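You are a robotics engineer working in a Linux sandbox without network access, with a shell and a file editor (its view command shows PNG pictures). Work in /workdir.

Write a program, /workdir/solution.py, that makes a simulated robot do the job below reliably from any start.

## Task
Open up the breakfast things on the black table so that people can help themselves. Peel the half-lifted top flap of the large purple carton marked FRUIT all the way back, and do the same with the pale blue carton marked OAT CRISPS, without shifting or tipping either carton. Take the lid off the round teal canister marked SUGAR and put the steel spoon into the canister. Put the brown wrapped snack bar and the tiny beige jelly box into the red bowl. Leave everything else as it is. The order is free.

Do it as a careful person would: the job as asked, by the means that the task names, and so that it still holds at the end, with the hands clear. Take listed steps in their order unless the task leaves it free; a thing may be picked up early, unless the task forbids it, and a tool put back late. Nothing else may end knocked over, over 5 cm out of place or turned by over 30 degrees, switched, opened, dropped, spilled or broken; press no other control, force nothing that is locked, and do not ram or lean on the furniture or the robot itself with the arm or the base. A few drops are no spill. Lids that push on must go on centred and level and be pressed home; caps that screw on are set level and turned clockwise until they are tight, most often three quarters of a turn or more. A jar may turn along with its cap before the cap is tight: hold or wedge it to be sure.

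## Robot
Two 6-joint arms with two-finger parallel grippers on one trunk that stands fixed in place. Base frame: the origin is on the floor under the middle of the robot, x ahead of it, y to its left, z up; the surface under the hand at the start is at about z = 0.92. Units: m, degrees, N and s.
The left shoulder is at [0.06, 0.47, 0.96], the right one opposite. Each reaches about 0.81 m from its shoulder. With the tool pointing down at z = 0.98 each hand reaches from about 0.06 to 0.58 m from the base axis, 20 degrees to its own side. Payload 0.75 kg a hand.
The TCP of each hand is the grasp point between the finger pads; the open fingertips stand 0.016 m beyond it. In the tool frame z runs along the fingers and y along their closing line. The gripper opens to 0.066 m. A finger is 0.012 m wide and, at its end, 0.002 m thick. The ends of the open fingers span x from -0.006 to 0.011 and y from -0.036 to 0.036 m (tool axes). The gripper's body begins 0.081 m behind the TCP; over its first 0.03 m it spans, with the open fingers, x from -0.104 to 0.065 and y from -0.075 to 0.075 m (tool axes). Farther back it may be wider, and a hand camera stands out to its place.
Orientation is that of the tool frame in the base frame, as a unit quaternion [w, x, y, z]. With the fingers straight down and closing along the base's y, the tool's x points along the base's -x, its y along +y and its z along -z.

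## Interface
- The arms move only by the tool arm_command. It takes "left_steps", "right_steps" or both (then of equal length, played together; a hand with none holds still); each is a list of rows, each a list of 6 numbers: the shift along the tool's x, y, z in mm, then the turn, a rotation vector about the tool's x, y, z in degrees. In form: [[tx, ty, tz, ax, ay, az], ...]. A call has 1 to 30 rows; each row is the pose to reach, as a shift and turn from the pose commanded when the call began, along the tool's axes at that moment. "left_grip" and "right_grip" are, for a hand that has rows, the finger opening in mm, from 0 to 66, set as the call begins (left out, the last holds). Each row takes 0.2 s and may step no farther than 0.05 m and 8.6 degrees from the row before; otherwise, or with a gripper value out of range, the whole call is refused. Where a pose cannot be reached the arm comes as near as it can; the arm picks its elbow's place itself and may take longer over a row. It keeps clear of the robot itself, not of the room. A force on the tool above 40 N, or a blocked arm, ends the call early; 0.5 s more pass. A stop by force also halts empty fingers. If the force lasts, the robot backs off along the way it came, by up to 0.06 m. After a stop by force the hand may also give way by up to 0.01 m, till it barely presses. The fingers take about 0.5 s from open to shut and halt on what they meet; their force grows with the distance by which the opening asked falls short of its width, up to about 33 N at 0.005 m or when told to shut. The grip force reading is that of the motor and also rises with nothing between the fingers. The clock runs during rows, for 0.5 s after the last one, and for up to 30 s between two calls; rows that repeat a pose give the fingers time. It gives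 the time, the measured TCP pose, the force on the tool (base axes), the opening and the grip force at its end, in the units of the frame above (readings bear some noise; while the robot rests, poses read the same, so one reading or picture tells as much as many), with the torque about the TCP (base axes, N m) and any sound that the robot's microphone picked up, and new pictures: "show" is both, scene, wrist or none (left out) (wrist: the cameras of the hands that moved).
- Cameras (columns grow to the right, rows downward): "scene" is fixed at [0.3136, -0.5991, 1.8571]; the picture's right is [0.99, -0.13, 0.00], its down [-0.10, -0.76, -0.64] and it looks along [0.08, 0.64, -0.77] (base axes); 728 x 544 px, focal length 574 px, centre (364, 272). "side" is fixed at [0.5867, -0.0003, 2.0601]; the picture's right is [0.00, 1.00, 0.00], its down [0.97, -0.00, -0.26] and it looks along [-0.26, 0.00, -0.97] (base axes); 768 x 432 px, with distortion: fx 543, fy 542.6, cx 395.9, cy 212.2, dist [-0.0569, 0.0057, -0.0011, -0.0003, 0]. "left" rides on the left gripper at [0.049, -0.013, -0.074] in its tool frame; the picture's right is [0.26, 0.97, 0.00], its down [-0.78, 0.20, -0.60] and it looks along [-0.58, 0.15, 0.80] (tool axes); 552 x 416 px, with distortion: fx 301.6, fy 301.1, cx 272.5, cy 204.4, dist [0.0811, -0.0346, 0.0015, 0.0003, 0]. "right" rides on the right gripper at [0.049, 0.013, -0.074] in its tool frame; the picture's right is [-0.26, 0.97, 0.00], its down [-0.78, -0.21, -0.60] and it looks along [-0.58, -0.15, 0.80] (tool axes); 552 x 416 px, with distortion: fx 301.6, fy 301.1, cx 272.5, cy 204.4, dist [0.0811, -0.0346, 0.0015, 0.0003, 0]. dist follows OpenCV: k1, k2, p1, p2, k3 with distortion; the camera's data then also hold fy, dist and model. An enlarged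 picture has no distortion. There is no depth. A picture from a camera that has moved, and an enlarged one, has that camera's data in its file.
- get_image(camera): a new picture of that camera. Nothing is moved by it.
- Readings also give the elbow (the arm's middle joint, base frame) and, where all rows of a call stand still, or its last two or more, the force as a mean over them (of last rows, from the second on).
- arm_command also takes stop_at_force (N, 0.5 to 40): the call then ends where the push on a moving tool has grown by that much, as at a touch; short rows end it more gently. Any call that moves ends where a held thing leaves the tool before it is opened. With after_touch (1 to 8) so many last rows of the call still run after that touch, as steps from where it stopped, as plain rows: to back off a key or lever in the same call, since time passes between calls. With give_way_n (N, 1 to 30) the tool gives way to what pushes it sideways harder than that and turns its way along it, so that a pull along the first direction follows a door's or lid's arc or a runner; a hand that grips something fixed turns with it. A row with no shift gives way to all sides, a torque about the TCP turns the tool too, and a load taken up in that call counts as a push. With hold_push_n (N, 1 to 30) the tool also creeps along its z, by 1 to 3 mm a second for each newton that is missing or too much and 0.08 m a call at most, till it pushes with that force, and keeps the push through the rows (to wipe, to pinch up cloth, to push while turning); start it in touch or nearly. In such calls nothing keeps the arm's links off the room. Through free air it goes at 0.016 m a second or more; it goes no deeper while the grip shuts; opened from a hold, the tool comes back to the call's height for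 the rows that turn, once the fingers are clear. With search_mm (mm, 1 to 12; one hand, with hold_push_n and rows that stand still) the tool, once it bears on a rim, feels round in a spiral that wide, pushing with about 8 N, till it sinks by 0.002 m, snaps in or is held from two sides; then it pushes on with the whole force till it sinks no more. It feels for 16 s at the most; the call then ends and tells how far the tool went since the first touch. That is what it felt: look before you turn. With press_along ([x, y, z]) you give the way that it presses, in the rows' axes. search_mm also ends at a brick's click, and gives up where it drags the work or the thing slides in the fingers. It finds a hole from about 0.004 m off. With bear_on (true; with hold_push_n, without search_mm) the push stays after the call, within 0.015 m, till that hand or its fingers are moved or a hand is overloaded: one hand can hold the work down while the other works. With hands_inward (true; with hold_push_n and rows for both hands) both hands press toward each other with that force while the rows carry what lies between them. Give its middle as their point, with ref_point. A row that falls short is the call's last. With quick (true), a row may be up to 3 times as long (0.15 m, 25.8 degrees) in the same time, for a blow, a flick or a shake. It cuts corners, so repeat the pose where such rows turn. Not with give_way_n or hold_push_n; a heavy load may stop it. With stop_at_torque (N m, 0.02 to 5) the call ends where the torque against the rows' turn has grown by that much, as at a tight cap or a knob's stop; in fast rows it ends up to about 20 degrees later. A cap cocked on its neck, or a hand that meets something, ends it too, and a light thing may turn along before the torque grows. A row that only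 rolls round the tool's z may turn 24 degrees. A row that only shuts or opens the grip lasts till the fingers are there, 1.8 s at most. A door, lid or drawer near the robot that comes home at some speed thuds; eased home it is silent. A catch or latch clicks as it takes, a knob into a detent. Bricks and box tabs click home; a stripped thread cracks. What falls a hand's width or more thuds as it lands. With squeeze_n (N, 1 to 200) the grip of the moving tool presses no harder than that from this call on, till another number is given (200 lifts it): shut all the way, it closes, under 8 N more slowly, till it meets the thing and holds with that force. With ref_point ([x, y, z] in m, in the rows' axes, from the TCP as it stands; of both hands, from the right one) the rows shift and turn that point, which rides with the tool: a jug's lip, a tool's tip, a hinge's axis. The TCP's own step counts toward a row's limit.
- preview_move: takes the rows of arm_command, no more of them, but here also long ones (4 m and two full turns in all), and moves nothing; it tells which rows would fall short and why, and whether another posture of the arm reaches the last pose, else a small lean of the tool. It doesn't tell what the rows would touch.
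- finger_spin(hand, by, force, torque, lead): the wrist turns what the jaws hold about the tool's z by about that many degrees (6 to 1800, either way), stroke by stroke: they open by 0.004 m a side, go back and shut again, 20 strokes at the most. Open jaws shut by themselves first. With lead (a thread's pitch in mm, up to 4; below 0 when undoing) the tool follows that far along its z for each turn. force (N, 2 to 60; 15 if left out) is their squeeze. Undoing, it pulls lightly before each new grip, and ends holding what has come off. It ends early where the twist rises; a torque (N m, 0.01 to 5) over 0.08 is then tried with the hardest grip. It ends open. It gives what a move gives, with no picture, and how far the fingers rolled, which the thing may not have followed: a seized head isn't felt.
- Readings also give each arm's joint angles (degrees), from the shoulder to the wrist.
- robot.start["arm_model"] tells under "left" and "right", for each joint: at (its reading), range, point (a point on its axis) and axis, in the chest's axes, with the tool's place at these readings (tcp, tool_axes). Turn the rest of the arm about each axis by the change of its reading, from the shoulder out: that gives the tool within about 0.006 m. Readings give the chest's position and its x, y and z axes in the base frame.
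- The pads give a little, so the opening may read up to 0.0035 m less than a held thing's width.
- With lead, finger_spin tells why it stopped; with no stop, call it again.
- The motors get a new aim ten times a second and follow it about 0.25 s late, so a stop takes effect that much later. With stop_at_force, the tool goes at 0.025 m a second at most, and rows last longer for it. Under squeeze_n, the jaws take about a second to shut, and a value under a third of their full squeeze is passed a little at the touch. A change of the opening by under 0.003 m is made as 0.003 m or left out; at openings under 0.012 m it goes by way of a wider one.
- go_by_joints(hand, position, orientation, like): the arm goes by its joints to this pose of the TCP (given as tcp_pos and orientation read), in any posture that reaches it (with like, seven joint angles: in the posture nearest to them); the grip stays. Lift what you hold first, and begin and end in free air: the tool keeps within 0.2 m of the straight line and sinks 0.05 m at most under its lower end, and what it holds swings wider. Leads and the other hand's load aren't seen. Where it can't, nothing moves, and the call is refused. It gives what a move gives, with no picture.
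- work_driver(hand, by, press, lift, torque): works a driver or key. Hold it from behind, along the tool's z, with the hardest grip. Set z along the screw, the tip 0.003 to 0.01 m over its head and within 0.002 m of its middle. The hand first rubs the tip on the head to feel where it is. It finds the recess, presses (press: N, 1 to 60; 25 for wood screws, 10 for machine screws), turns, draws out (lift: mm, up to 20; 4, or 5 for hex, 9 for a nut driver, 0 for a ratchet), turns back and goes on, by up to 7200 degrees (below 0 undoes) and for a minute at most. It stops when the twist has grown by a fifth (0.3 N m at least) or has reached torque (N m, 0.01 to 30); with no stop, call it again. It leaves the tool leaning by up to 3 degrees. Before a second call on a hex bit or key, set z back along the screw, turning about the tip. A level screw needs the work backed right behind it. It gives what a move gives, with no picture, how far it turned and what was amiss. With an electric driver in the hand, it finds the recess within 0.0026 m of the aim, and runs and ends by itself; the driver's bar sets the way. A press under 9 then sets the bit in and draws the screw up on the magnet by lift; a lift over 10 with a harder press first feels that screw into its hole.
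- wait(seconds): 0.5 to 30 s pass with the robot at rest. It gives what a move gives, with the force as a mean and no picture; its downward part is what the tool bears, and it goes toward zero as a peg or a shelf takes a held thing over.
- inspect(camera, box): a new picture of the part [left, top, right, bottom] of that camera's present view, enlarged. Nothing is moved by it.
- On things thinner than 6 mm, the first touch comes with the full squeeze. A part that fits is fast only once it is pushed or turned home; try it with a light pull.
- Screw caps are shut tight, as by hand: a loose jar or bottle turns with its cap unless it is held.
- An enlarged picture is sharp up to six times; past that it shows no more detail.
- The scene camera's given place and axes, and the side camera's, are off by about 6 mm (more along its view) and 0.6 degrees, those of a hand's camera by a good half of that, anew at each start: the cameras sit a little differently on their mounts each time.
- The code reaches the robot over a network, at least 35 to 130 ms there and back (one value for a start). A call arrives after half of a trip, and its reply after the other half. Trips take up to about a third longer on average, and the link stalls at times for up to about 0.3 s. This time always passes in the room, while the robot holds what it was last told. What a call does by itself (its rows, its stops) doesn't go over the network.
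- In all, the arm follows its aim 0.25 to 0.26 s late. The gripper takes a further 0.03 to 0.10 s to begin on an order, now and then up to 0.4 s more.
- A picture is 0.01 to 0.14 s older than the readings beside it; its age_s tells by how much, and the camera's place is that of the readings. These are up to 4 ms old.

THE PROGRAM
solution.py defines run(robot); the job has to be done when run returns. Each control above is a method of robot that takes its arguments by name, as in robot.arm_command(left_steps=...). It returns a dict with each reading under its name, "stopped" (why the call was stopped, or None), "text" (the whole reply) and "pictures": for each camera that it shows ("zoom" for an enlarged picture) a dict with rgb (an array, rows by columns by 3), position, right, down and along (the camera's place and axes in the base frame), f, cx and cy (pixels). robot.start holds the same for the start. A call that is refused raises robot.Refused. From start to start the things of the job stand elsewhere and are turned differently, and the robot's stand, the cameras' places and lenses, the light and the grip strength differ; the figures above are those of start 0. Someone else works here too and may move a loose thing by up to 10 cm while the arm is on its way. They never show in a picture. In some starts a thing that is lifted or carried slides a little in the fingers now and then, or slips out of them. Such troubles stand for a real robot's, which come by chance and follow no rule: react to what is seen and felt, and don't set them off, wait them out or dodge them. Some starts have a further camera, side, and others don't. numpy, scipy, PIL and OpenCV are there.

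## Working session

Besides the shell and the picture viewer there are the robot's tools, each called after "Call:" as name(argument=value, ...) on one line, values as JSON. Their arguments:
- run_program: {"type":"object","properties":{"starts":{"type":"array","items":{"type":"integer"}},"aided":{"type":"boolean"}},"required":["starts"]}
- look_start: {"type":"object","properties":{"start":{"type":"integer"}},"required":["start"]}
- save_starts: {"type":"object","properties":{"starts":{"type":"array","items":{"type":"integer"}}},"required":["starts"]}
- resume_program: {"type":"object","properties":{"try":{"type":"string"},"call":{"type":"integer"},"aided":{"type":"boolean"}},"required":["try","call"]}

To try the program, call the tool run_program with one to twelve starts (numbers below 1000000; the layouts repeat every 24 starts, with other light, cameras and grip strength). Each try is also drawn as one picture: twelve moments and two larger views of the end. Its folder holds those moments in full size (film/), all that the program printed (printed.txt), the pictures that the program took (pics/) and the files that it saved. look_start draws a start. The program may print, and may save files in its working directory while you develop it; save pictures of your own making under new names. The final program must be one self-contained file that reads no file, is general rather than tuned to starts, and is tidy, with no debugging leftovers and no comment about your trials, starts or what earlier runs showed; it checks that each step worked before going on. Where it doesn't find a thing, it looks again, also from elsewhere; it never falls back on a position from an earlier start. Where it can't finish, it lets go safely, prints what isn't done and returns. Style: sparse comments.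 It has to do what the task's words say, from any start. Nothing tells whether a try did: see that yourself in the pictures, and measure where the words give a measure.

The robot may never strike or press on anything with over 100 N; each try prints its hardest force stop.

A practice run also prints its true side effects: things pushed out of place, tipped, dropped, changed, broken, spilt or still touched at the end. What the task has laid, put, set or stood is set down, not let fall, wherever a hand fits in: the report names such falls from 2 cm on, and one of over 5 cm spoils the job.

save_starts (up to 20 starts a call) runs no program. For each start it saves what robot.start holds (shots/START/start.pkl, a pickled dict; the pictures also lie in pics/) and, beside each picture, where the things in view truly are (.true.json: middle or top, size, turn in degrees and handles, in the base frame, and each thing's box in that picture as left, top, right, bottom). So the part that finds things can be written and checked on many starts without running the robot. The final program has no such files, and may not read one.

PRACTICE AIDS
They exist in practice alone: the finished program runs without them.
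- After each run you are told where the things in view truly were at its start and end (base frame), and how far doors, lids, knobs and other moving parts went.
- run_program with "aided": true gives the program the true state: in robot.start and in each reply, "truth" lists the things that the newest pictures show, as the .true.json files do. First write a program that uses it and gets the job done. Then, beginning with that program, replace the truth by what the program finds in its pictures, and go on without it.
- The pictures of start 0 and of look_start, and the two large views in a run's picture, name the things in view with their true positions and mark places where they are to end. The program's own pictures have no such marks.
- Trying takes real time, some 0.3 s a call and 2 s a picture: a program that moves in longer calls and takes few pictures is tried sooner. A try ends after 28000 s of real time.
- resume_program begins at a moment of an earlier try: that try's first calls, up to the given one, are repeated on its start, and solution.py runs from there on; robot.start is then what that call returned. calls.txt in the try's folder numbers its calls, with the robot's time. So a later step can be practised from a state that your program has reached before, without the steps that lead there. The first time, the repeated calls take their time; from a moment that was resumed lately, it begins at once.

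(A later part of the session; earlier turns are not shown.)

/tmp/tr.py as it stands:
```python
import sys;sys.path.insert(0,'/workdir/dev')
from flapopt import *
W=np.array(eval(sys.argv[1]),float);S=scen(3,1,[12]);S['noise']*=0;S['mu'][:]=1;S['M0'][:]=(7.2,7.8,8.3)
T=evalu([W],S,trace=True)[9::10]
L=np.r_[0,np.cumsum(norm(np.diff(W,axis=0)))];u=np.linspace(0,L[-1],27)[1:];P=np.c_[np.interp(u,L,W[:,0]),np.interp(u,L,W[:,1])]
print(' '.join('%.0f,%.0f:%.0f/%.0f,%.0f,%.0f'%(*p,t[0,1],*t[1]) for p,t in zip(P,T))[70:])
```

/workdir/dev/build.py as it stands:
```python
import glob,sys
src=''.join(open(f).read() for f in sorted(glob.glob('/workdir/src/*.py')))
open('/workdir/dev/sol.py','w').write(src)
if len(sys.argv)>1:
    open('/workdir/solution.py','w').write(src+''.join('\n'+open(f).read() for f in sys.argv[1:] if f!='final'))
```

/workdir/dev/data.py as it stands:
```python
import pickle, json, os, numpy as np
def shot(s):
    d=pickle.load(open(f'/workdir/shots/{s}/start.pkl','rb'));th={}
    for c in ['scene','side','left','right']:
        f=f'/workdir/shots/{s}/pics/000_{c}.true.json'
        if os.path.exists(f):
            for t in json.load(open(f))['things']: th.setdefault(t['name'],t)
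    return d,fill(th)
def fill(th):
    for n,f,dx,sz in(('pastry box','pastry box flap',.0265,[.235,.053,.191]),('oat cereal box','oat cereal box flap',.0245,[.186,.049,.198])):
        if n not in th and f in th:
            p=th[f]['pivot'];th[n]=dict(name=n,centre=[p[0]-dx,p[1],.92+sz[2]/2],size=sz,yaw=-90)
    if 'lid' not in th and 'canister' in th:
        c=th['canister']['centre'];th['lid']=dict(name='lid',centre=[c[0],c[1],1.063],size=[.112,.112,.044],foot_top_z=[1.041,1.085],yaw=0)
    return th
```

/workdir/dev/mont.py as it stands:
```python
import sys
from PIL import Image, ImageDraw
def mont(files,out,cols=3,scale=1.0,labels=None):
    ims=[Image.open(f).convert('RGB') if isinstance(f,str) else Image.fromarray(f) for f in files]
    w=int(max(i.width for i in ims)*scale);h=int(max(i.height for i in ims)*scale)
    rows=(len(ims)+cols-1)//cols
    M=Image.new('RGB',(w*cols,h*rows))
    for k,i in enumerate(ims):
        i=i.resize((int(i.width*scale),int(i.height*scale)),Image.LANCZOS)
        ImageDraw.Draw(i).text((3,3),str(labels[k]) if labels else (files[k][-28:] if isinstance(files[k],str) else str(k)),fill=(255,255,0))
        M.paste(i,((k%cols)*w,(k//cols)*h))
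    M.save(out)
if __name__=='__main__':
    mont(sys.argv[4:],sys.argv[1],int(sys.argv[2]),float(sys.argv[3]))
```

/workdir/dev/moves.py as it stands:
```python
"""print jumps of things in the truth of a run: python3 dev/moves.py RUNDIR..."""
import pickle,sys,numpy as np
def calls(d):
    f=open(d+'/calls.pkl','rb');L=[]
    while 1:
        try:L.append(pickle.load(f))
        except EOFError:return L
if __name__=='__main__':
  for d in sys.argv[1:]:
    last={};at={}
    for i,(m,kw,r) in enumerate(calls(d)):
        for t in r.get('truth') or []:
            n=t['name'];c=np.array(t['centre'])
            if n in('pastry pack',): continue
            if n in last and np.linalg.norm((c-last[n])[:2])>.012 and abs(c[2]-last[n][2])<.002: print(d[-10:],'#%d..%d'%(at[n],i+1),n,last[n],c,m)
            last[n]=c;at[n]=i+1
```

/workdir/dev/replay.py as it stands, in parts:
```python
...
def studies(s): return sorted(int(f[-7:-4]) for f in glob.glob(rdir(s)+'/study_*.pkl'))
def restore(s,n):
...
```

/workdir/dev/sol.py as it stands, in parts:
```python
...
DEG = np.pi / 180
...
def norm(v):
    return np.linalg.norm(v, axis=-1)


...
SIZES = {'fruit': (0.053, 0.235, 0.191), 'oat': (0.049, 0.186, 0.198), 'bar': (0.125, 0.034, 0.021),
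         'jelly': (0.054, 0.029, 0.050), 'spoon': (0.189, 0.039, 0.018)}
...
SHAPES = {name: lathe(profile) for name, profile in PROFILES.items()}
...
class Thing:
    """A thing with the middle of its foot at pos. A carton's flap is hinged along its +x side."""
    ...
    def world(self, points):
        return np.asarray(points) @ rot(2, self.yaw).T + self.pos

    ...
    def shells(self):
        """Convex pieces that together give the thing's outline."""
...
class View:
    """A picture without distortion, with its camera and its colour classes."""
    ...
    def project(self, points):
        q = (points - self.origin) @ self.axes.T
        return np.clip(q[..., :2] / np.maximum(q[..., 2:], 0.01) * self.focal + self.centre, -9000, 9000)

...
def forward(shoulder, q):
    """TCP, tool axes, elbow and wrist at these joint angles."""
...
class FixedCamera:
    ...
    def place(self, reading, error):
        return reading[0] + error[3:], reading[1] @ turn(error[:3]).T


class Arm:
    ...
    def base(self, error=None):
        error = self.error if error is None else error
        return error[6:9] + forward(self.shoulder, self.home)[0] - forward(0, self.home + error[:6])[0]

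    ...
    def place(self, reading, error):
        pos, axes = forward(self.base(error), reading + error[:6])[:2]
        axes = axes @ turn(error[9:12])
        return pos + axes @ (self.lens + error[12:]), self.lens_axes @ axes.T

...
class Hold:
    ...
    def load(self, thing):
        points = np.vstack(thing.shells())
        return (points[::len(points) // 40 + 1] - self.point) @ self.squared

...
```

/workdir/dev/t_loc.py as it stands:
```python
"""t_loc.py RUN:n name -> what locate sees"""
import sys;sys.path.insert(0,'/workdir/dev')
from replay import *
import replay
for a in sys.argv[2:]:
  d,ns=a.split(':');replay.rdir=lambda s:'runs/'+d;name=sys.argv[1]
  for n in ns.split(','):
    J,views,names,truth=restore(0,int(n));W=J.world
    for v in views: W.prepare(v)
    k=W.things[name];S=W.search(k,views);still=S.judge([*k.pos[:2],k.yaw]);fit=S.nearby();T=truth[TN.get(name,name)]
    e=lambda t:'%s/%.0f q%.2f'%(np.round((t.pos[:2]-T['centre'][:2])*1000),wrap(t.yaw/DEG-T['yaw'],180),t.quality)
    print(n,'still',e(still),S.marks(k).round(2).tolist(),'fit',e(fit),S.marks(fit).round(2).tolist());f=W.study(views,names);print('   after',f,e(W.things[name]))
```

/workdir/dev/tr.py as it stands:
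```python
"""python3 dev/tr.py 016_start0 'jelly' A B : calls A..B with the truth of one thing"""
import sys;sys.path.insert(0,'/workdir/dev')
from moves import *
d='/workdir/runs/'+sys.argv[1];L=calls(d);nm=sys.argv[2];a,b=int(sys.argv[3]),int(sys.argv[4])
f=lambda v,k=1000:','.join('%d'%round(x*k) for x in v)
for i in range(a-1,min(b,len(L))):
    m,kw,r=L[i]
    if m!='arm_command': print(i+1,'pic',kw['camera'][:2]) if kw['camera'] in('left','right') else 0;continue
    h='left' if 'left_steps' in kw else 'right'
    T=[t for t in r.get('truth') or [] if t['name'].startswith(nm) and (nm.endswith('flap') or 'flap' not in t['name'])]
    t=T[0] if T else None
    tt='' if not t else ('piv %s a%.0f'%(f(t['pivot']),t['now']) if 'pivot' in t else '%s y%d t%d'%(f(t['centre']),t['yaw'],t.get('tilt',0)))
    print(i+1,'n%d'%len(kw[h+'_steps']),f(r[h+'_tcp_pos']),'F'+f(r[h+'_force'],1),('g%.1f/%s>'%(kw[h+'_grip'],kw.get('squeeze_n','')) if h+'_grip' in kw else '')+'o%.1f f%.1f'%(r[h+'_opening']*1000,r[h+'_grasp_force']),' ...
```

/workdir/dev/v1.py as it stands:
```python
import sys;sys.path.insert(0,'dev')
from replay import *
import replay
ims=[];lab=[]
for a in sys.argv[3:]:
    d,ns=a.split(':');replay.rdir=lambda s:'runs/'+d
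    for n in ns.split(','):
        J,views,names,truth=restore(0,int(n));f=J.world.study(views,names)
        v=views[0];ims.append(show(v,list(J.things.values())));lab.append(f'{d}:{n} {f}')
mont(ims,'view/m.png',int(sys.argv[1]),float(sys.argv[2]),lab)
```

Call:
run_program(starts=[110,108], aided=true)

```text
start 110: the program ran to its end; ended at 884 s after 714 calls; force stops 0; side effects: dessert spoon on the floor; picture: runs/029_start110/film.png
truly, at the start (base frame, m): pastry box flap middle [0.602, 0.103, 1.13], turned to 39.6 degrees (shut 0.0, open 170.0); oat cereal box flap middle [0.602, -0.147, 1.135], turned to 39.8 degrees (shut 0.0, open 170.0); canister middle [0.425, 0.034, 0.987], turned -165.0 degrees; spoon middle [0.458, 0.192, 0.929], turned -40.0 degrees; snack bar middle [0.437, -0.284, 0.931], turned 100.0 degrees; bowl middle [0.44, -0.117, 0.946], turned -90.0 degrees; jelly box middle [0.505, -0.362, 0.945], turned 65.0 degrees; sponge middle [0.62, -0.545, 0.936]; raisin box middle [0.397, -0.838, 0.987], turned 0.0 degrees; camera power brick middle [0.645, 0.335, 0.935], turned -90.0 degrees; camera mains cord middle [0.466, 0.424, 0.761]; right table drawer middle [0.475, -0.63, 0.781], slid to 0.0 (shut 0.0, open 0.33)
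truly, at the end (base frame, m): pastry box flap middle [0.656, 0.103, 1.118], turned to 169.5 degrees (shut 0.0, open 170.0); oat cereal box flap middle [0.652, -0.147, 1.124], turned to 170.0 degrees (shut 0.0, open 170.0); canister middle [0.425, 0.034, 0.987], turned -165.0 degrees; spoon middle [0.466, 0.545, 0.01], turned 3.0 degrees; snack bar middle [0.438, -0.113, 0.962], turned 47.0 degrees; bowl middle [0.44, -0.116, 0.946], turned -91.0 degrees; jelly box middle [0.461, -0.14, 0.951], turned 42.0 degrees; lid middle [0.438, 0.336, 0.942], turned -145.0 degrees; pastry pack middle [0.589, 0.157, 0.994], turned -90.0 degrees; sponge middle [0.62, -0.545, 0.936]; pastry box middle [0.6, 0.103, 1.015], turned -90.0 degrees; pastry pack middle [0.611, 0.157, 0.994], turned -90.0 degrees; raisin box middle [0.397, -0.838, 0.987], turned 0.0 degrees; pastry pack middle [0.589, 0.049, 0.994], turned -90.0 degrees; pastry pack middle [0.611, 0.049, 0.994], turned -90.0 degrees
truly, parts that move: pastry box flap turns from 0 (shut) to 170 (open) degrees: 39.6 at the start, 39.6 to 169.5 on the way, 169.5 at the end; oat cereal box flap turns from 0 (shut) to 170 (open) degrees: 39.8 at the start, 39.8 to 170 on the way, 170 at the end; right table drawer slides from 0 (shut) to 330 (open) mm: 0 at the start, 0 to 0 on the way, 0 at the end; left table drawer slides from 0 (shut) to 330 (open) mm: 0 at the start, 0 to 0 on the way, 0 at the end
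Setback: the canister is not in view
Setback: the canister is not in view
Setback: the canister is not in view
Setback: the canister is not in view
Setback: the canister is not in view
Setback: the canister is not in view
Setback: the left arm stopped in row 5 (left hand): the held thing left the tool; the commanded pose is now the measured one
Setback: the canister is not in view
Setback: the canister is not in view
Setback: the canister is not in view
Setback: the canister is not in view
Setback: the canister is not in view
Setback: the canister is not in view
Setback: the canister is not in view
Setback: the canister is not in view
Setback: the canister is not in view
Setback: the canister is not in view
Setback: the canister is not in view
Setback: the left arm stopped in row 1 (left hand): the held thing left the tool; the commanded pose is now the measured one
Setback: the rows must be a list of 1 to 30 entries
Setback: the rows must be a list of 1 to 30 entries
Setback: the rows must be a list of 1 to 30 entries
Setback: the rows must be a list of 1 to 30 entries
Setback: the rows must be a list of 1 to 30 entries
Not done: spoon into the canister.

start 108: the program ran to its end; ended at 686 s after 544 calls; force stops 0; side effects: none; picture: runs/029_start108/film.png
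truly, at the start (base frame, m): pastry box flap middle [0.569, 0.13, 1.13], turned to 39.6 degrees (shut 0.0, open 170.0); oat cereal box flap middle [0.569, -0.12, 1.135], turned to 39.8 degrees (shut 0.0, open 170.0); canister middle [0.369, 0.059, 0.987], turned -79.0 degrees; spoon middle [0.379, 0.319, 0.929], turned -115.0 degrees; snack bar middle [0.382, -0.261, 0.931], turned -106.0 degrees; bowl middle [0.381, -0.096, 0.946], turned 94.0 degrees; jelly box middle [0.49, -0.304, 0.945], turned -10.0 degrees; raisin box middle [0.397, -0.738, 0.987], turned 0.0 degrees; sponge middle [0.62, -0.445, 0.936]; can of soup middle [0.528, -0.74, 0.975], turned -70.0 degrees; camera power brick middle [0.645, 0.435, 0.935], turned -90.0 degrees; shortbread box middle [0.633, -0.625, 0.957], turned -87.0 degrees; right table drawer middle [0.475, -0.53, 0.781], slid to 0.0 (shut 0.0, open 0.33); lid middle [0.369, 0.059, 1.063], turned -79.0 degrees; pastry pack middle [0.578, 0.184, 0.994], turned -90.0 degrees; camera mains cord middle [0.466, 0.524, 0.761]
truly, at the end (base frame, m): pastry box flap middle [0.623, 0.13, 1.117], turned to 170.0 degrees (shut 0.0, open 170.0); oat cereal box flap middle [0.619, -0.12, 1.124], turned to 170.0 degrees (shut 0.0, open 170.0); canister middle [0.369, 0.059, 0.987], turned -79.0 degrees; spoon middle [0.406, -0.039, 1.019], turned -63.0 degrees; snack bar middle [0.383, -0.092, 0.963], turned -133.0 degrees; bowl middle [0.382, -0.095, 0.946], turned 94.0 degrees; jelly box middle [0.405, -0.115, 0.964], turned 47.0 degrees; raisin box middle [0.397, -0.738, 0.987], turned 0.0 degrees; lid middle [0.53, 0.319, 0.942], turned -39.0 degrees; sponge middle [0.62, -0.445, 0.936]; can of soup middle [0.528, -0.74, 0.975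], turned -70.0 degrees; camera power brick middle [0.645, 0.435, 0.935], turned -90.0 degrees; pastry pack middle [0.555, 0.184, 0.994], turned -90.0 degrees; shortbread box middle [0.633, -0.625, 0.957], turned -87.0 degrees; right table drawer middle [0.475, -0.53, 0.781], slid to 0.0 (shut 0.0, open 0.33); pastry pack middle [0.578, 0.184, 0.994], turned -90.0 degrees
truly, parts that move: pastry box flap turns from 0 (shut) to 170 (open) degrees: 39.6 at the start, 39.6 to 170 on the way, 170 at the end; oat cereal box flap turns from 0 (shut) to 170 (open) degrees: 39.8 at the start, 39.8 to 170 on the way, 170 at the end; right table drawer slides from 0 (shut) to 330 (open) mm: 0 at the start, 0 to 0 on the way, 0 at the end; left table drawer slides from 0 (shut) to 330 (open) mm: 0 at the start, 0 to 0 on the way, 0 at the end
Setback: the spoon was not found
Setback: the spoon has moved
Setback: the spoon is not in view
Setback: the spoon is not in view
Setback: the spoon is not in view
Setback: the spoon is not in view
Setback: the spoon is not in view
Setback: the spoon is not in view
Setback: the spoon is not in view
Setback: the spoon is not in view
Setback: the spoon is not in view
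Setback: the spoon is not in view
Setback: the spoon is not in view
Not done: spoon into the canister.
```

```bash
cd /workdir && grep -n "study" runs/029_start108/dev.txt | cut -c1-210 | sed -n 14,52p
```

```text
152:  study138 ['jelly'] found ['jelly'] :: jelly 3,4/1 cpu2.9
155:  study140 ['bowl', 'canister', 'fruit', 'oat', 'spoon'] found ['bowl', 'canister', 'fruit', 'oat', 'spoon'] :: bowl 3,3/0 | canister 1,2/0 | fruit 1,2/-0 fl40(40) piv[0.594, 0.13, 1.111] | oat 1,3/0 fl39(4
160:  study144 ['oat'] found ['oat'] :: oat 1,4/0 fl40(40) piv[0.591, -0.12, 1.118] cpu0.4
171:  study154 ['oat'] found ['oat'] :: oat 1,4/0 fl40(40) piv[0.591, -0.12, 1.118] cpu0.4
212:  study194 ['oat'] found ['oat'] :: oat -1,4/-0 fl171(170) piv[0.592, -0.12, 1.118] cpu0.5
217:  study198 ['bowl', 'canister', 'fruit', 'oat', 'spoon'] found ['bowl', 'canister', 'fruit', 'oat', 'spoon'] :: bowl 3,3/0 | canister 1,2/0 | fruit 1,2/-0 fl40(40) piv[0.594, 0.13, 1.111] | oat -1,3/-0 fl17
223:  study203 ['fruit'] found ['fruit'] :: fruit 1,1/-0 fl40(40) piv[0.594, 0.13, 1.111] cpu0.4
234:  study213 ['fruit'] found ['fruit'] :: fruit 0,1/-0 fl40(40) piv[0.594, 0.13, 1.111] cpu0.4
281:  study259 ['fruit'] found ['fruit'] :: fruit 1,2/0 fl171(170) piv[0.593, 0.13, 1.111] cpu0.5
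284:  study261 ['bowl', 'canister', 'fruit', 'oat', 'spoon'] found ['bowl', 'canister', 'fruit', 'oat', 'spoon'] :: bowl 3,3/0 | canister 1,2/0 | fruit 0,2/-0 fl171(170) piv[0.593, 0.13, 1.111] | oat 0,3/-0 fl1
289:  study265 ['canister'] found ['canister'] :: canister 1,2/0 cpu0.4
297:  study272 ['canister'] found ['canister'] :: canister 1,2/0 cpu0.4
331:  study305 ['lid', ''] found ['lid'] :: lid 1,2/0 cpu0.4
334:  study307 ['bowl', 'canister', 'fruit', 'oat', 'spoon', 'lid'] found ['bowl', 'canister', 'fruit', 'oat', 'lid', 'spoon'] :: bowl 3,3/0 | canister 1,3/0 | fruit 0,2/-0 fl171(170) piv[0.593, 0.13, 1.111] | 
339:  study311 ['spoon'] found ['spoon'] :: spoon 2,2/1 cpu0.4
344:  study315 ['spoon'] found ['spoon'] :: spoon 2,2/1 cpu0.4
352:  study322 ['spoon'] found ['spoon'] :: spoon 2,3/1 cpu0.4
369:  study338 ['canister'] found ['canister'] :: canister 0,3/0 cpu0.3
376:  study344 ['canister'] found ['canister'] :: canister 0,3/0 cpu0.4
393:  study360 ['canister'] found ['canister'] :: canister 0,3/0 cpu0.4
408:  study374 ['canister'] found ['canister'] :: canister 0,3/0 cpu0.5
413:  study378 ['canister'] found ['canister'] :: canister 0,3/0 cpu0.4
419:  study383 ['canister'] found ['canister'] :: canister 0,3/0 cpu0.4
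424:  study387 ['spoon', ''] found [] :: spoon? cpu1.9
441:  study403 ['spoon'] found [] :: spoon? cpu2.9
458:  study419 ['spoon'] found [] :: spoon? cpu2.6
462:  study422 ['bowl', 'canister', 'fruit', 'oat', 'lid'] found ['bowl', 'canister', 'fruit', 'oat', 'lid'] :: bowl 2,3/0 | canister -1,3/0 | fruit 0,2/-0 fl171(170) piv[0.593, 0.13, 1.111] | oat 0,3/-0 fl172(
467:  study426 ['canister'] found ['canister'] :: canister 0,2/0 cpu0.4
472:  study430 ['canister'] found ['canister'] :: canister 0,3/0 cpu0.4
478:  study435 ['canister'] found ['canister'] :: canister 0,3/0 cpu0.4
483:  study439 ['spoon', ''] found ['spoon'] :: spoon -125,316/-52 cpu2.0
488:  study443 ['spoon'] found ['spoon'] :: spoon -102,280/-32 cpu0.4
493:  study447 ['spoon'] found [] :: spoon -102,280/-32 cpu1.9
499:  study452 ['spoon', ''] found ['spoon'] :: spoon -105,238/-33 cpu0.5
505:  study457 ['spoon'] found ['spoon'] :: spoon -107,237/-33 cpu1.9
510:  study461 ['spoon'] found [] :: spoon -107,237/-33 cpu1.8
515:  study465 ['spoon', ''] found ['spoon'] :: spoon -107,237/-33 cpu2.0
520:  study469 ['spoon'] found ['spoon'] :: spoon -108,237/-33 cpu2.1
525:  study473 ['spoon'] found [] :: spoon -108,237/-33 cpu2.0
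```

```bash
cd /workdir && python3 dev/tr.py 029_start108 spoon 323 372 | cut -c1-100; python3 dev/v1.py 4 0.75 029_start108:344,360,374
```

```text
323 n2 403,376,968 F0,1,6 g38.0/>o37.5 f0.1 | 379,319,929 y-115 t0 
324 n3 404,374,962 F2,0,6 o37.5 f0.0 | 379,319,929 y-115 t0 
325 n3 403,375,960 F3,0,6 o37.5 f0.1 | 379,319,929 y-115 t0 
326 n3 402,375,955 F2,0,6 o37.5 f0.1 | 379,319,929 y-115 t0 
327 n3 402,374,950 F2,2,6 o37.5 f0.1 | 379,319,929 y-115 t0 
328 n3 402,372,947 F3,2,6 o37.5 f0.0 | 379,319,929 y-115 t0 
329 n3 401,371,943 F1,1,6 o37.5 f0.1 | 379,319,929 y-115 t0 
330 n3 402,371,939 F2,1,6 o37.5 f0.0 | 379,319,929 y-115 t0 
331 n3 401,370,934 F2,1,8 o37.5 f0.0 | 379,319,929 y-115 t0 
332 n2 402,370,934 F2,1,11 o37.2 f0.1 | 379,319,929 y-115 t0 
333 n2 402,370,934 F3,1,15 o37.2 f0.1 | 379,319,929 y-115 t0 
334 n5 401,370,934 F2,3,14 g0.0/200>o9.9 f26.8 | 380,319,929 y-115 t0 
335 n6 404,370,958 F0,0,-10 o9.9 f26.8 | 382,318,940 y-115 t10 
336 n5 407,382,1004 F0,-2,-10 o9.9 f27.4 | 388,334,968 y-115 t31 
339 n19 394,150,1200 F1,1,-6 o9.9 f27.1 | 402,125,1150 y-74 t107 
340 n6 338,97,1284 F2,1,-7 o9.9 f27.0 | 357,70,1241 y-53 t120 
341 n5 374,50,1222 F1,0,7 o9.9 f26.7 | 393,25,1179 y-53 t117 
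342 pic le
345 n2 374,49,1223 F4,-3,7 o9.9 f27.5 | 394,24,1179 y-53 t118 
346 n3 374,49,1210 F5,-3,7 o9.9 f27.2 | 393,25,1166 y-53 t116 
347 n2 373,49,1203 F3,-3,8 o9.9 f26.4 | 392,25,1158 y-53 t116 
348 n3 374,48,1191 F0,1,4 o9.9 f26.8 | 393,25,1146 y-52 t114 
349 n3 375,47,1181 F2,0,5 o9.9 f26.3 | 393,25,1136 y-51 t113 
350 n3 374,46,1170 F0,2,3 o9.9 f26.6 | 392,24,1124 y-52 t112 
351 n3 375,45,1159 F2,0,6 o9.9 f26.6 | 392,25,1112 y-50 t111 
352 n3 375,44,1148 F1,1,5 o9.9 f27.0 | 390,24,1100 y-56 t109 
353 n3 375,43,1138 F2,-3,8 o9.9 f27.0 | 392,20,1090 y-57 t113 
354 n3 376,43,1126 F1,-2,6 o9.9 f26.9 | 393,16,1080 y-59 t117 
355 n3 377,43,1114 F4,-1,7 o9.9 f27.6 | 397,14,1068 y-58 t121 
356 n3 376,41,1102 F2,-2,7 o9.9 f26.9 | 396,10,1058 y-60 t124 
357 n3 377,40,1092 F0,1,3 o9.9 f27.2 | 399,6,1050 y-60 t128 
358 pic le
361 n4 377,40,1088 F3,-2,8 o9.9 f27.1 | 400,4,1047 y-60 t131 
362 n4 377,40,1084 F2,-2,6 o9.9 f27.1 | 401,2,1045 y-61 t135 
363 n3 377,40,1080 F0,2,4 o9.9 f26.6 | 402,0,1043 y-61 t138 
364 n4 377,40,1076 F-1,-1,5 o9.9 f26.9 | 403,-3,1042 y-61 t143 
365 n4 377,40,1074 F2,-4,9 o9.6 f26.8 | 406,-4,1041 y-59 t145 
366 n4 378,39,1072 F0,-1,7 o9.6 f27.6 | 407,-5,1041 y-59 t146 
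367 n5 378,39,1071 F0,-1,8 o9.6 f27.4 | 407,-6,1040 y-59 t147 
368 n5 378,39,1070 F-2,4,3 g0.0/200>o9.6 f26.9 | 408,-6,1040 y-59 t147 
369 n5 378,40,1063 F0,-2,3 g37.6/200>o37.5 f0.1 | 406,-39,1019 y-63 t70 
370 n8 367,65,1125 F0,-2,-8 o37.5 f0.1 | 406,-39,1019 y-63 t70 
371 n9 299,135,1191 F-10,16,-17 g66.0/>o65.7 f0.1 | 406,-39,1019 y-63 t70 
372 pic le
```

View /workdir/view/m.png

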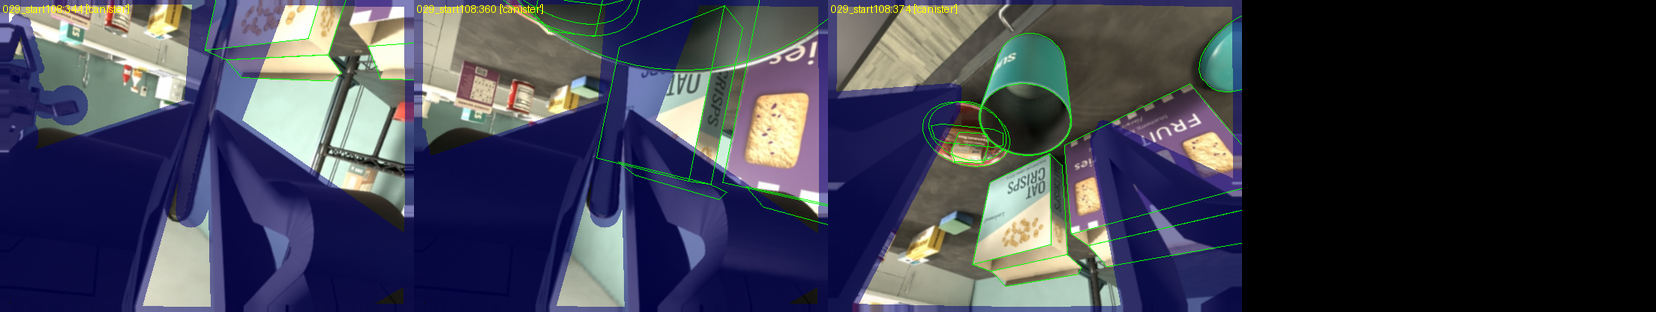

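```bash
cd /workdir && cat > dev/t_pivot.py <<'E'
"""spoon lifts: tilt after the first and second lift call"""
import sys,glob;sys.path.insert(0,'/workdir/dev')
from moves import *
from scipy.spatial.transform import Rotation as Ro
for d in sorted(sum([glob.glob('/workdir/runs/'+g) for g in sys.argv[1:]],[])):
    try: L=calls(d)
    except Exception: continue
    S=None;rows=[]
    for i,(m,kw,r) in enumerate(L):
        T=[t for t in r.get('truth') or [] if t['name']=='spoon'];S=T[0] if T else S
        if m=='arm_command':
            h='left' if 'left_steps' in kw else 'right';rows.append((i+1,h,kw,r,S))
    for k,(n,h,kw,r,S) in enumerate(rows[:-4]):
        p=np.array(r[h+'_tcp_pos'])
        if kw.get(h+'_grip')==0 and S and S['centre'][2]<0.935 and p[2]<0.95 and np.linalg.norm(p[:2]-S['centre'][:2])<0.07 and 0.001<r[h+'_opening']<0.014 and rows[k-1][3].get(h+'_opening',0)>0.02:
            w,*x=r[h+'_orientation'];A=Ro.from_quat([*x,w]).as_matrix();y=np.radians(S['yaw']);u=np.array([np.cos(y),np.sin(y),0])
            print(d[14:],n,'f%.0f o%.1f Fz%.0f'%(r[h+'_grasp_force'],r[h+'_opening']*1e3,r[h+'_force'][2]),'tilt%.0f flip%d tw%.0f'%(np.degrees(np.arcsin(A[:,2]@u)),A[:,0]@u>0,np.degrees(np.arcsin(A[:,1]@u))),' '.join('%s%d/t%d'%('S' if q[3]['stopped'] else '',(q[3][h+'_tcp_pos'][2]-p[2])*1e3,q[4].get('tilt',0)) for q in rows[k+1:k+4]))
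E
python3 dev/t_pivot.py '01[6-9]_*' '02[0-9]_*'
```

```text
016_start0 379 f33 o10.3 Fz7 tilt22 flip0 tw2 10/t3 S70/t4 70/t4
016_start0 411 f33 o10.1 Fz14 tilt8 flip0 tw2 8/t6 64/t6 360/t88
016_start10 361 f23 o9.9 Fz1 tilt18 flip1 tw-5 10/t6 69/t33 352/t105
016_start3 292 f33 o9.9 Fz10 tilt20 flip1 tw1 6/t5 66/t4 128/t3
016_start4 254 f22 o10.0 Fz-4 tilt21 flip1 tw1 59/t15 203/t17 195/t17
016_start4 279 f22 o9.7 Fz9 tilt22 flip1 tw-2 7/t93 69/t92 271/t76
017_start10 290 f22 o10.2 Fz8 tilt17 flip0 tw5 23/t7 69/t7 322/t20
017_start3 322 f33 o9.9 Fz7 tilt20 flip1 tw2 22/t0 69/t0 278/t69
017_start5 380 f28 o10.3 Fz3 tilt11 flip1 tw2 21/t6 72/t5 440/t82
017_start6 332 f33 o9.8 Fz5 tilt23 flip1 tw-4 22/t1 70/t1 267/t67
020_start2 466 f26 o10.1 Fz7 tilt21 flip1 tw-2 19/t4 70/t4 130/t4
020_start22 413 f21 o10.2 Fz7 tilt34 flip1 tw4 22/t1 66/t1 309/t78
020_start7 375 f33 o10.2 Fz9 tilt42 flip0 tw-6 21/t2 61/t3 191/t3
020_start8 472 f22 o10.2 Fz-1 tilt15 flip0 tw-3 23/t2 75/t2 356/t86
021_start11 301 f24 o10.0 Fz7 tilt27 flip1 tw1 20/t1 66/t1 125/t1
021_start12 305 f33 o10.0 Fz18 tilt19 flip1 tw1 22/t0 69/t0 268/t71
021_start13 302 f32 o10.1 Fz6 tilt-3 flip0 tw0 22/t1 75/t1 237/t1
021_start15 302 f33 o10.1 Fz18 tilt7 flip0 tw0 22/t1 72/t1 134/t1
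021_start16 306 f33 o10.0 Fz9 tilt1 flip1 tw-0 23/t1 74/t1 355/t86
021_start21 353 f33 o9.9 Fz6 tilt17 flip0 tw-3 24/t3 71/t3 134/t4
022_start17 305 f22 o10.3 Fz8 tilt24 flip1 tw-2 21/t0 70/t0 316/t82
022_start18 317 f32 o9.8 Fz8 tilt22 flip1 tw-0 21/t1 69/t1 271/t69
022_start19 304 f33 o10.0 Fz10 tilt1 flip1 tw-3 24/t1 71/t1 135/t1
022_start23 306 f24 o10.1 Fz6 tilt35 flip1 tw2 22/t1 64/t2 122/t2
022_start24 395 f31 o9.8 Fz6 tilt22 flip0 tw1 20/t13 68/t13 245/t22
022_start25 359 f33 o10.1 Fz9 tilt23 flip1 tw3 23/t7 71/t8 319/t87
022_start27 304 f33 o9.9 Fz11 tilt20 flip1 tw2 21/t2 69/t2 129/t2
022_start44 311 f23 o10.1 Fz13 tilt15 flip1 tw-0 21/t0 71/t1 355/t86
023_start49 309 f33 o9.9 Fz10 tilt22 flip1 tw4 23/t5 70/t5 316/t78
023_start50 586 f33 o9.9 Fz6 tilt21 flip1 tw-2 20/t3 69/t3 128/t3
023_start52 308 f33 o9.7 Fz12 tilt22 flip1 tw-0 19/t1 70/t1 129/t1
023_start53 307 f33 o10.3 Fz12 tilt4 flip0 tw-3 23/t0 71/t0 396/t50
023_start54 313 f33 o9.8 Fz10 tilt24 flip1 tw-3 21/t2 70/t2 266/t66
023_start55 310 f31 o10.3 Fz5 tilt42 flip0 tw-5 20/t4 60/t5 190/t10
023_start57 309 f28 o10.2 Fz0 tilt-4 flip0 tw-3 21/t5 72/t5 234/t5
023_start62 313 f33 o10.3 Fz9 tilt21 flip0 tw-1 19/t1 70/t1 202/t1
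024_start72 561 f33 o9.9 Fz10 tilt22 flip0 tw1 23/t13 70/t13 354/t88
024_start75 451 f33 o9.5 Fz4 tilt19 flip1 tw3 0/t14 23/t14 69/t19
024_start75 500 f33 o9.7 Fz2 tilt19 flip1 tw3 0/t10 S22/t17 22/t17
024_start75 547 f33 o9.5 Fz0 tilt18 flip1 tw-1 22/t17 67/t18 284/t66
024_start82 397 f23 o1.6 Fz16 tilt17 flip0 tw-4 18/t87 66/t88 370/t98
029_start108 334 f27 o9.9 Fz14 tilt20 flip1 tw2 23/t10 69/t31 265/t107
029_start110 309 f33 o10.2 Fz11 tilt14 flip0 tw-1 20/t4 71/t6 492/t81
029_start110 440 f33 o10.3 Fz8 tilt14 flip0 tw-1 20/t1 S71/t0 71/t0
029_start110 473 f33 o10.0 Fz9 tilt14 flip0 tw-2 21/t0 69/t0 497/t79
029_start110 590 f33 o10.2 Fz8 tilt14 flip0 tw-1 20/t2 71/t1 491/t80
```

```bash
cd /workdir && n=$(grep -n "left the tool" runs/029_start110/dev.txt | tail -1 | sed 's/.*:#\([0-9]*\) .*/\1/'); echo $n; python3 dev/tr.py 029_start110 spoon $((n-16)) $((n+12)) | cut -c1-100; tail -5 runs/029_start110/dev.txt | cut -c1-250; OMP_NUM_THREADS=1 python3 dev/t_loc.py canister 029_start110:$(grep "study.*\['canister'\] found \[\]" runs/029_start110/dev.txt | head -1 | sed 's/ *study\([0-9]*\) .*/\1/')
```

```text
668
653 n5 442,43,1228 F-1,2,2 g0.0/200>o8.9 f33.4 | 451,19,1198 y-46 t102 
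656 n17 270,195,1433 F1,-3,-8 o8.9 f33.1 | 273,157,1428 y-111 t73 
657 n18 350,105,1167 F-16,19,-19 o8.9 f33.1 | 371,80,1141 y-50 t20 
658 pic le
661 n18 269,196,1428 F8,-6,18 o8.9 f33.0 | 273,157,1423 y-110 t73 
662 n17 440,43,1231 F0,-1,7 o7.9 f33.0 | 449,20,1213 y-49 t99 
663 pic le
666 n5 440,43,1230 F0,0,5 g0.0/200>o7.9 f32.5 | 449,20,1212 y-49 t99 
667 n17 321,232,1510 F5,-4,8 o5.0 f12.1 | 337,210,1514 y-108 t88 
668 n19 320,233,1511 F3,-2,11 o0.0 f25.6 | 415,485,507 y-17 t63 STOP
669 n4 323,230,1501 F7,-7,18 o0.0 f26.0 | 466,545,10 y3 t177 
670 n3 322,232,1496 F6,-8,18 o0.0 f25.6 | 466,545,10 y3 t177 
671 n3 322,232,1492 F10,-5,18 o0.0 f25.5 | 466,545,10 y3 t177 
672 n3 320,233,1486 F8,-4,18 o0.0 f25.9 | 466,545,10 y3 t177 
673 n3 321,233,1479 F6,-7,17 o0.0 f26.0 | 466,545,10 y3 t177 
674 n4 321,234,1474 F8,-5,15 o0.0 f25.8 | 466,545,10 y3 t177 
675 n3 321,234,1468 F8,-4,15 o0.0 f26.0 | 466,545,10 y3 t177 
676 n4 319,233,1463 F5,-7,16 o0.0 f25.7 | 466,545,10 y3 t177 
677 n4 322,236,1457 F8,-5,16 o0.0 f25.5 | 466,545,10 y3 t177 
678 n3 321,236,1451 F8,-4,15 o0.0 f25.9 | 466,545,10 y3 t177 
679 n3 321,236,1446 F8,-4,14 o0.0 f25.7 | 466,545,10 y3 t177 
680 n4 320,234,1439 F5,-7,13 o0.0 f25.7 | 466,545,10 y3 t177 
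#705 t878 l rows4 end[1.3, -6.5, 0.1, 0.0, 0.1, -0.0] gripNone -> tcp[0.3245, 0.2396, 1.2902] F[6.0, -7.0, 7.0] op0.0000 gf26  
#706 t880 l rows5 end[1.5, -5.8, -0.8, -0.0, 0.2, 0.0] gripNone -> tcp[0.3256, 0.2405, 1.2839] F[7.0, -6.0, 8.0] op0.0000 gf25  
#707 t881 l rows3 end[1.0, -6.3, -0.5, 0.0, 0.1, 0.1] gripNone -> tcp[0.3258, 0.2408, 1.2769] F[7.0, -7.0, 8.0] op0.0000 gf26  
#708 t882 l rows3 end[1.0, -5.9, -0.5, 0.0, 0.1, 0.1] gripNone -> tcp[0.3259, 0.2411, 1.2705] F[8.0, -7.0, 8.0] op0.0000 gf26  
#709 t884 l rows5 end[1.2, -4.5, -1.0, -0.3, 0.2, -0.0] gripNone -> tcp[0.3266, 0.2425, 1.2663] F[8.0, -7.0, 8.0] op0.0000 gf26  
319 still [ 3. -3.]/-12 q0.40 [[0.06, 0.22, 197.0], [0.0, 0.0, 0.0], [0.44, 0.91, 217.0]] fit [ 1. -4.]/-12 q0.43 [[0.16, 0.16, 144.0], [0.0, 0.0, 0.0], [0.45, 0.87, 210.0]]
   after [] [ 3. -3.]/-12 q0.74
```

```bash
cd /workdir && python3 dev/tr.py 029_start110 spoon 438 452 | cut -c1-100; python3 - <<'E'
import sys;sys.path.insert(0,'/workdir/dev')
from moves import *
L=calls('/workdir/runs/029_start110')
print(' '.join('%d:%.1f'%(i+1,r['left_opening']*1e3) for i,(m,kw,r) in enumerate(L) if m=='arm_command' and (309<=i+1<=400 or 590<=i+1<=668) and (i%3==0)))
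for i in (704,706,707,708): print(i+1,L[i][2]['left_joint angles'])
print(L[441][2]['text'][:900])
E
```

```text
438 n3 407,235,944 F0,2,6 o37.6 f0.0 | 448,199,929 y-40 t4 
439 n3 407,235,939 F1,-1,6 o37.6 f0.1 | 448,199,929 y-40 t4 
440 n5 407,235,939 F1,0,8 g0.0/200>o10.3 f32.7 | 448,199,929 y-40 t0 
441 n5 408,233,959 F1,-1,-9 o10.3 f33.0 | 449,197,950 y-40 t1 
442 n5 400,239,1011 F2,0,2 o0.0 f25.8 | 430,210,929 y-40 t0 STOP
443 n5 400,239,1011 F2,0,1 g0.0/200>o0.0 f25.4 | 430,210,929 y-40 t0 
444 n5 400,239,1011 F-3,1,-2 g38.0/200>o37.9 f0.0 | 430,210,929 y-40 t0 
445 n5 347,244,1112 F2,-1,-8 g66.0/>o66.0 f0.1 | 430,210,929 y-40 t0 
446 pic le
449 n3 331,268,1099 F12,-9,8 g66.0/>o66.0 f0.0 | 430,210,929 y-40 t0 
450 pic le
310:10.2 316:9.9 328:9.9 337:9.7 346:9.7 349:9.7 355:9.6 364:9.6 373:9.6 376:9.6 382:9.6 388:9.6 391:9.6 394:9.6 397:9.6 400:9.6 592:10.2 595:10.2 601:10.2 604:10.2 610:10.2 622:9.7 631:9.6 640:9.6 643:9.0 649:8.9 661:8.9 667:5.0
705 [40.9, -39.5, 0.0, 120.7, 2.9, 4.6, -87.3]
707 [40.7, -39.8, 0.0, 123.3, 1.5, 2.5, -85.7]
708 [40.7, -40.0, 0.0, 124.6, 0.6, 1.4, -85.2]
709 [40.5, -40.1, 0.0, 125.5, 0.3, 0.5, -84.8]
time_s: 519.5
left_tcp_pos: [0.4003, 0.2391, 1.0107]
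left_orientation: [0.106, 0.333, 0.934, -0.075]
left_force: [2.1, -0.4, 1.6]
left_torque: [-0.02, 0.12, 0.02]
left_opening: 0.0
left_grasp_force: 25.8
left_joint angles: [31.3, 1.7, 0.0, 98.7, 6.4, 66.0, -9.8]
left_elbow: [0.119, 0.434, 1.2579]
right_tcp_pos: [0.2976, -0.4714, 1.1644]
right_orientation: [0.012, 0.004, 1.0, 0.001]
right_force: [-0.4, 0.3, -0.7]
right_torque: [-0.05, -0.01, -0.03]
right_opening: 0.0658
right_grasp_force: 0.1
right_joint angles: [-0.4, -20.5, 0.0, 90.6, 0.1, 108.6, 0.2]
right_elbow: [0.011, -0.47, 1.2619]
left joints allow a turn about the tool's z of: [160.0, -180.0]
chest position: [-0.0001, 0.0, 0.96]
chest axes: [[1.0, 0.0, 0.0], [0.0, 1.0, 0.0], [0.0, 0.0, 1.0]]
stopped in row 5 (left hand): the held thing left the tool; the commanded pose is now the measured one
```

```bash
cd /workdir
cat > dev/held.py <<'E'
"""hand pictures with the spoon held, with its nominal and true place in the tool frame -> dev/held.pkl"""
import sys;sys.path.insert(0,'/workdir/dev')
from replay import *
import replay
out=[]
for d in sorted(sum([glob.glob('/workdir/runs/'+g) for g in sys.argv[1:]],[])):
    replay.rdir=lambda s:d;k=0
    for n in studies(0):
        st,raws,names,truth=pickle.load(open(d+'/study_%03d.pkl'%n,'rb'))
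        raw=[r for r in raws if r[0] in('left','right') and r[2][r[0]][2] is not None and 0.0008<r[2][r[0]][1]<0.013]
        if len(raw)!=1 or 'spoon' not in truth or 'canister' not in names: continue
        try: J,views,names,truth=restore(0,n)
        except Exception as e: break
        v=[v for v in views if v.camera.name==raw[0][0]][0];a=v.camera
        pos,axes=forward(a.base(),v.reading+a.error[:6])[:2];o,ax=a.place(v.reading,a.error)
        pts=np.vstack(J.world.models['spoon'].shells());pts=pts[::len(pts)//40+1]
        if len(pts)!=len(v.load): break
        M=np.linalg.lstsq(np.c_[pts,np.ones(len(pts))],v.load,rcond=None)[0]
        T=truth['spoon'];c=(np.array(T['centre'])-pos)@axes
        out.append(dict(run=d[14:],n=n,pic=raw[0][1],squared=M[:3],point=-M[3]@M[:3].T,lens=(o-pos)@axes,lens_axes=ax@axes,opening=v.opening,centre=c,T=T,pose=(pos,axes)))
        k+=1
        if k==2: break
pickle.dump(out,open('dev/held.pkl','wb'));print(len(out))
E
python3 dev/build.py final; OMP_NUM_THREADS=1 python3 dev/held.py '016_*' '017_*' '02[0-9]_*'; cat dev/wv.py | head -30; df -h /workdir | tail -1
```

```text
75
import sys,pickle; sys.path.insert(0,'/workdir/dev')
from sol import *
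from data import *
from mont import mont
np.set_printoptions(precision=2,suppress=True,linewidth=160)
TN={'fruit':'pastry box','oat':'oat cereal box','canister':'canister','bowl':'bowl','bar':'snack bar','jelly':'jelly box','spoon':'spoon'}
def true_things(th):
    out={}
    for n,tn in TN.items():
        if tn not in th: continue
        T=th[tn];yaw=T['yaw']*DEG if n in('bar','jelly','spoon') else 0
        out[n]=Thing(n,np.array([*T['centre'][:2],TABLE]),yaw,SIZES.get(n,()))
    return out
def log(s,run='007'):
    L=pickle.load(open(f'/workdir/runs/{run}_start{s}/log.pkl','rb'));th=shot(s%24)[1]
    return L[0][1],L[1:],true_things(th)
def rpose(r,h):
    w,*v=r[h+'_orientation'];return np.array(r[h+'_tcp_pos']),Rotation.from_quat([*v,w]).as_matrix()
def show(v,things):
    im=np.uint8(v.rgb).copy();im[v.hidden]=im[v.hidden]//2+np.uint8([0,0,60])
    for t in things:
        for p in t.shells()+t.details(t.local(v.origin)):
            if v.depth(t.world(p)).min()>.02: cv2.polylines(im,[v.hull(t.world(p))],True,(0,255,0),1,shift=4)
    return im
def errs(W,T):
    out=[]
    for n,t in W.things.items():
        if n in T:
            dy=wrap((t.yaw-T[n].yaw)/DEG,360 if n=='spoon' else 180) if n not in('bowl','canister') else 0
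            out.append('%s %d,%d/%d'%(n[:3],*np.round((t.pos-T[n].pos)[:2]*1000),round(dy)))
/dev/vda        252G   11G   71G  14% /
```

```bash
cd /workdir && cat > dev/v_held.py <<'E'
import sys;sys.path.insert(0,'/workdir/dev')
from wv import *
H=pickle.load(open('dev/held.pkl','rb'))
SP=Thing('spoon',np.zeros(3),size=SIZES['spoon'])
def hv(h):
    v=View(h['pic']);v.origin,v.axes=h['lens'],h['lens_axes'];return v
def true_pivot(h):
    c=h['centre']@h['squared'].T+h['point']-[0,0,0.009];a=c-h['point']+[0,0,0.009];b=np.array([0,0,0.009])-h['point']
    return (np.arctan2(b[2],b[0])-np.arctan2(a[2],a[0]))/DEG,(norm(a[::2])-norm(b[::2]))*1e3,a[1]*1e3
def draw(h,pts=None):
    v=hv(h);im=np.uint8(np.clip(v.rgb**0.75*4.2,0,255)).copy()
    for P,col in [((np.vstack([SHAPES['stem'][::2],SHAPES['stem'][::-2]])-h['point'])@h['squared'],(0,255,0))]+([] if pts is None else [(pts,(255,0,0))]):
        cv2.polylines(im,[np.int32(v.project(P)*16)],True,col,1,shift=4)
    return im[:,110:440]
if __name__=='__main__':
    first=[h for i,h in enumerate(H) if i==0 or H[i-1]['run']!=h['run']]
    sel=[first[int(k)] for k in sys.argv[1:]]
    for i,h in enumerate(first): print(i,h['run'],'%.0f s%.0f y%.0f'%true_pivot(h),end=' | ')
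    mont([draw(h) for h in sel],'view/m.png',6,0.85,['%s %.0f'%(h['run'],true_pivot(h)[0]) for h in sel])
E
python3 dev/v_held.py 0 1 2 3 4 5 6 7 8 9 10 -2
```

```text
0 016_start0 -3 s0 y2 | 1 016_start10 24 s4 y2 | 2 016_start3 -1 s-3 y-2 | 3 016_start4 8 s2 y1 | 4 017_start10 5 s0 y2 | 5 017_start3 -0 s0 y-2 | 6 017_start5 4 s-1 y-2 | 7 017_start6 2 s-3 y2 | 8 020_start2 -3 s2 y-1 | 9 020_start22 -2 s1 y0 | 10 020_start7 3 s5 y-1 | 11 020_start8 -0 s-1 y-0 | 12 021_start11 -0 s1 y0 | 13 021_start12 4 s1 y1 | 14 021_start13 -5 s-2 y3 | 15 021_start15 1 s-6 y-2 | 16 021_start16 -0 s2 y-2 | 17 021_start21 1 s-2 y2 | 18 022_start17 5 s0 y2 | 19 022_start18 -0 s-3 y3 | 20 022_start19 -2 s0 y2 | 21 022_start23 -3 s-1 y2 | 22 022_start24 3 s-4 y0 | 23 022_start25 8 s6 y-3 | 24 022_start27 -0 s1 y1 | 25 022_start44 1 s0 y5 | 26 023_start49 -2 s0 y2 | 27 023_start50 -3 s1 y-1 | 28 023_start52 2 s-8 y-1 | 29 023_start53 2 s1 y4 | 30 023_start54 -2 s-1 y6 | 31 023_start55 8 s7 y-1 | 32 023_start57 -2 s0 y-6 | 33 023_start62 1 s-4 y2 | 34 024_start72 -1 s-1 y-1 | 35 024_start75 -2 s2 y1 | 36 029_start108 33 s9 y-2 | 37 029_start110 4 s-5 y-2 | 
```

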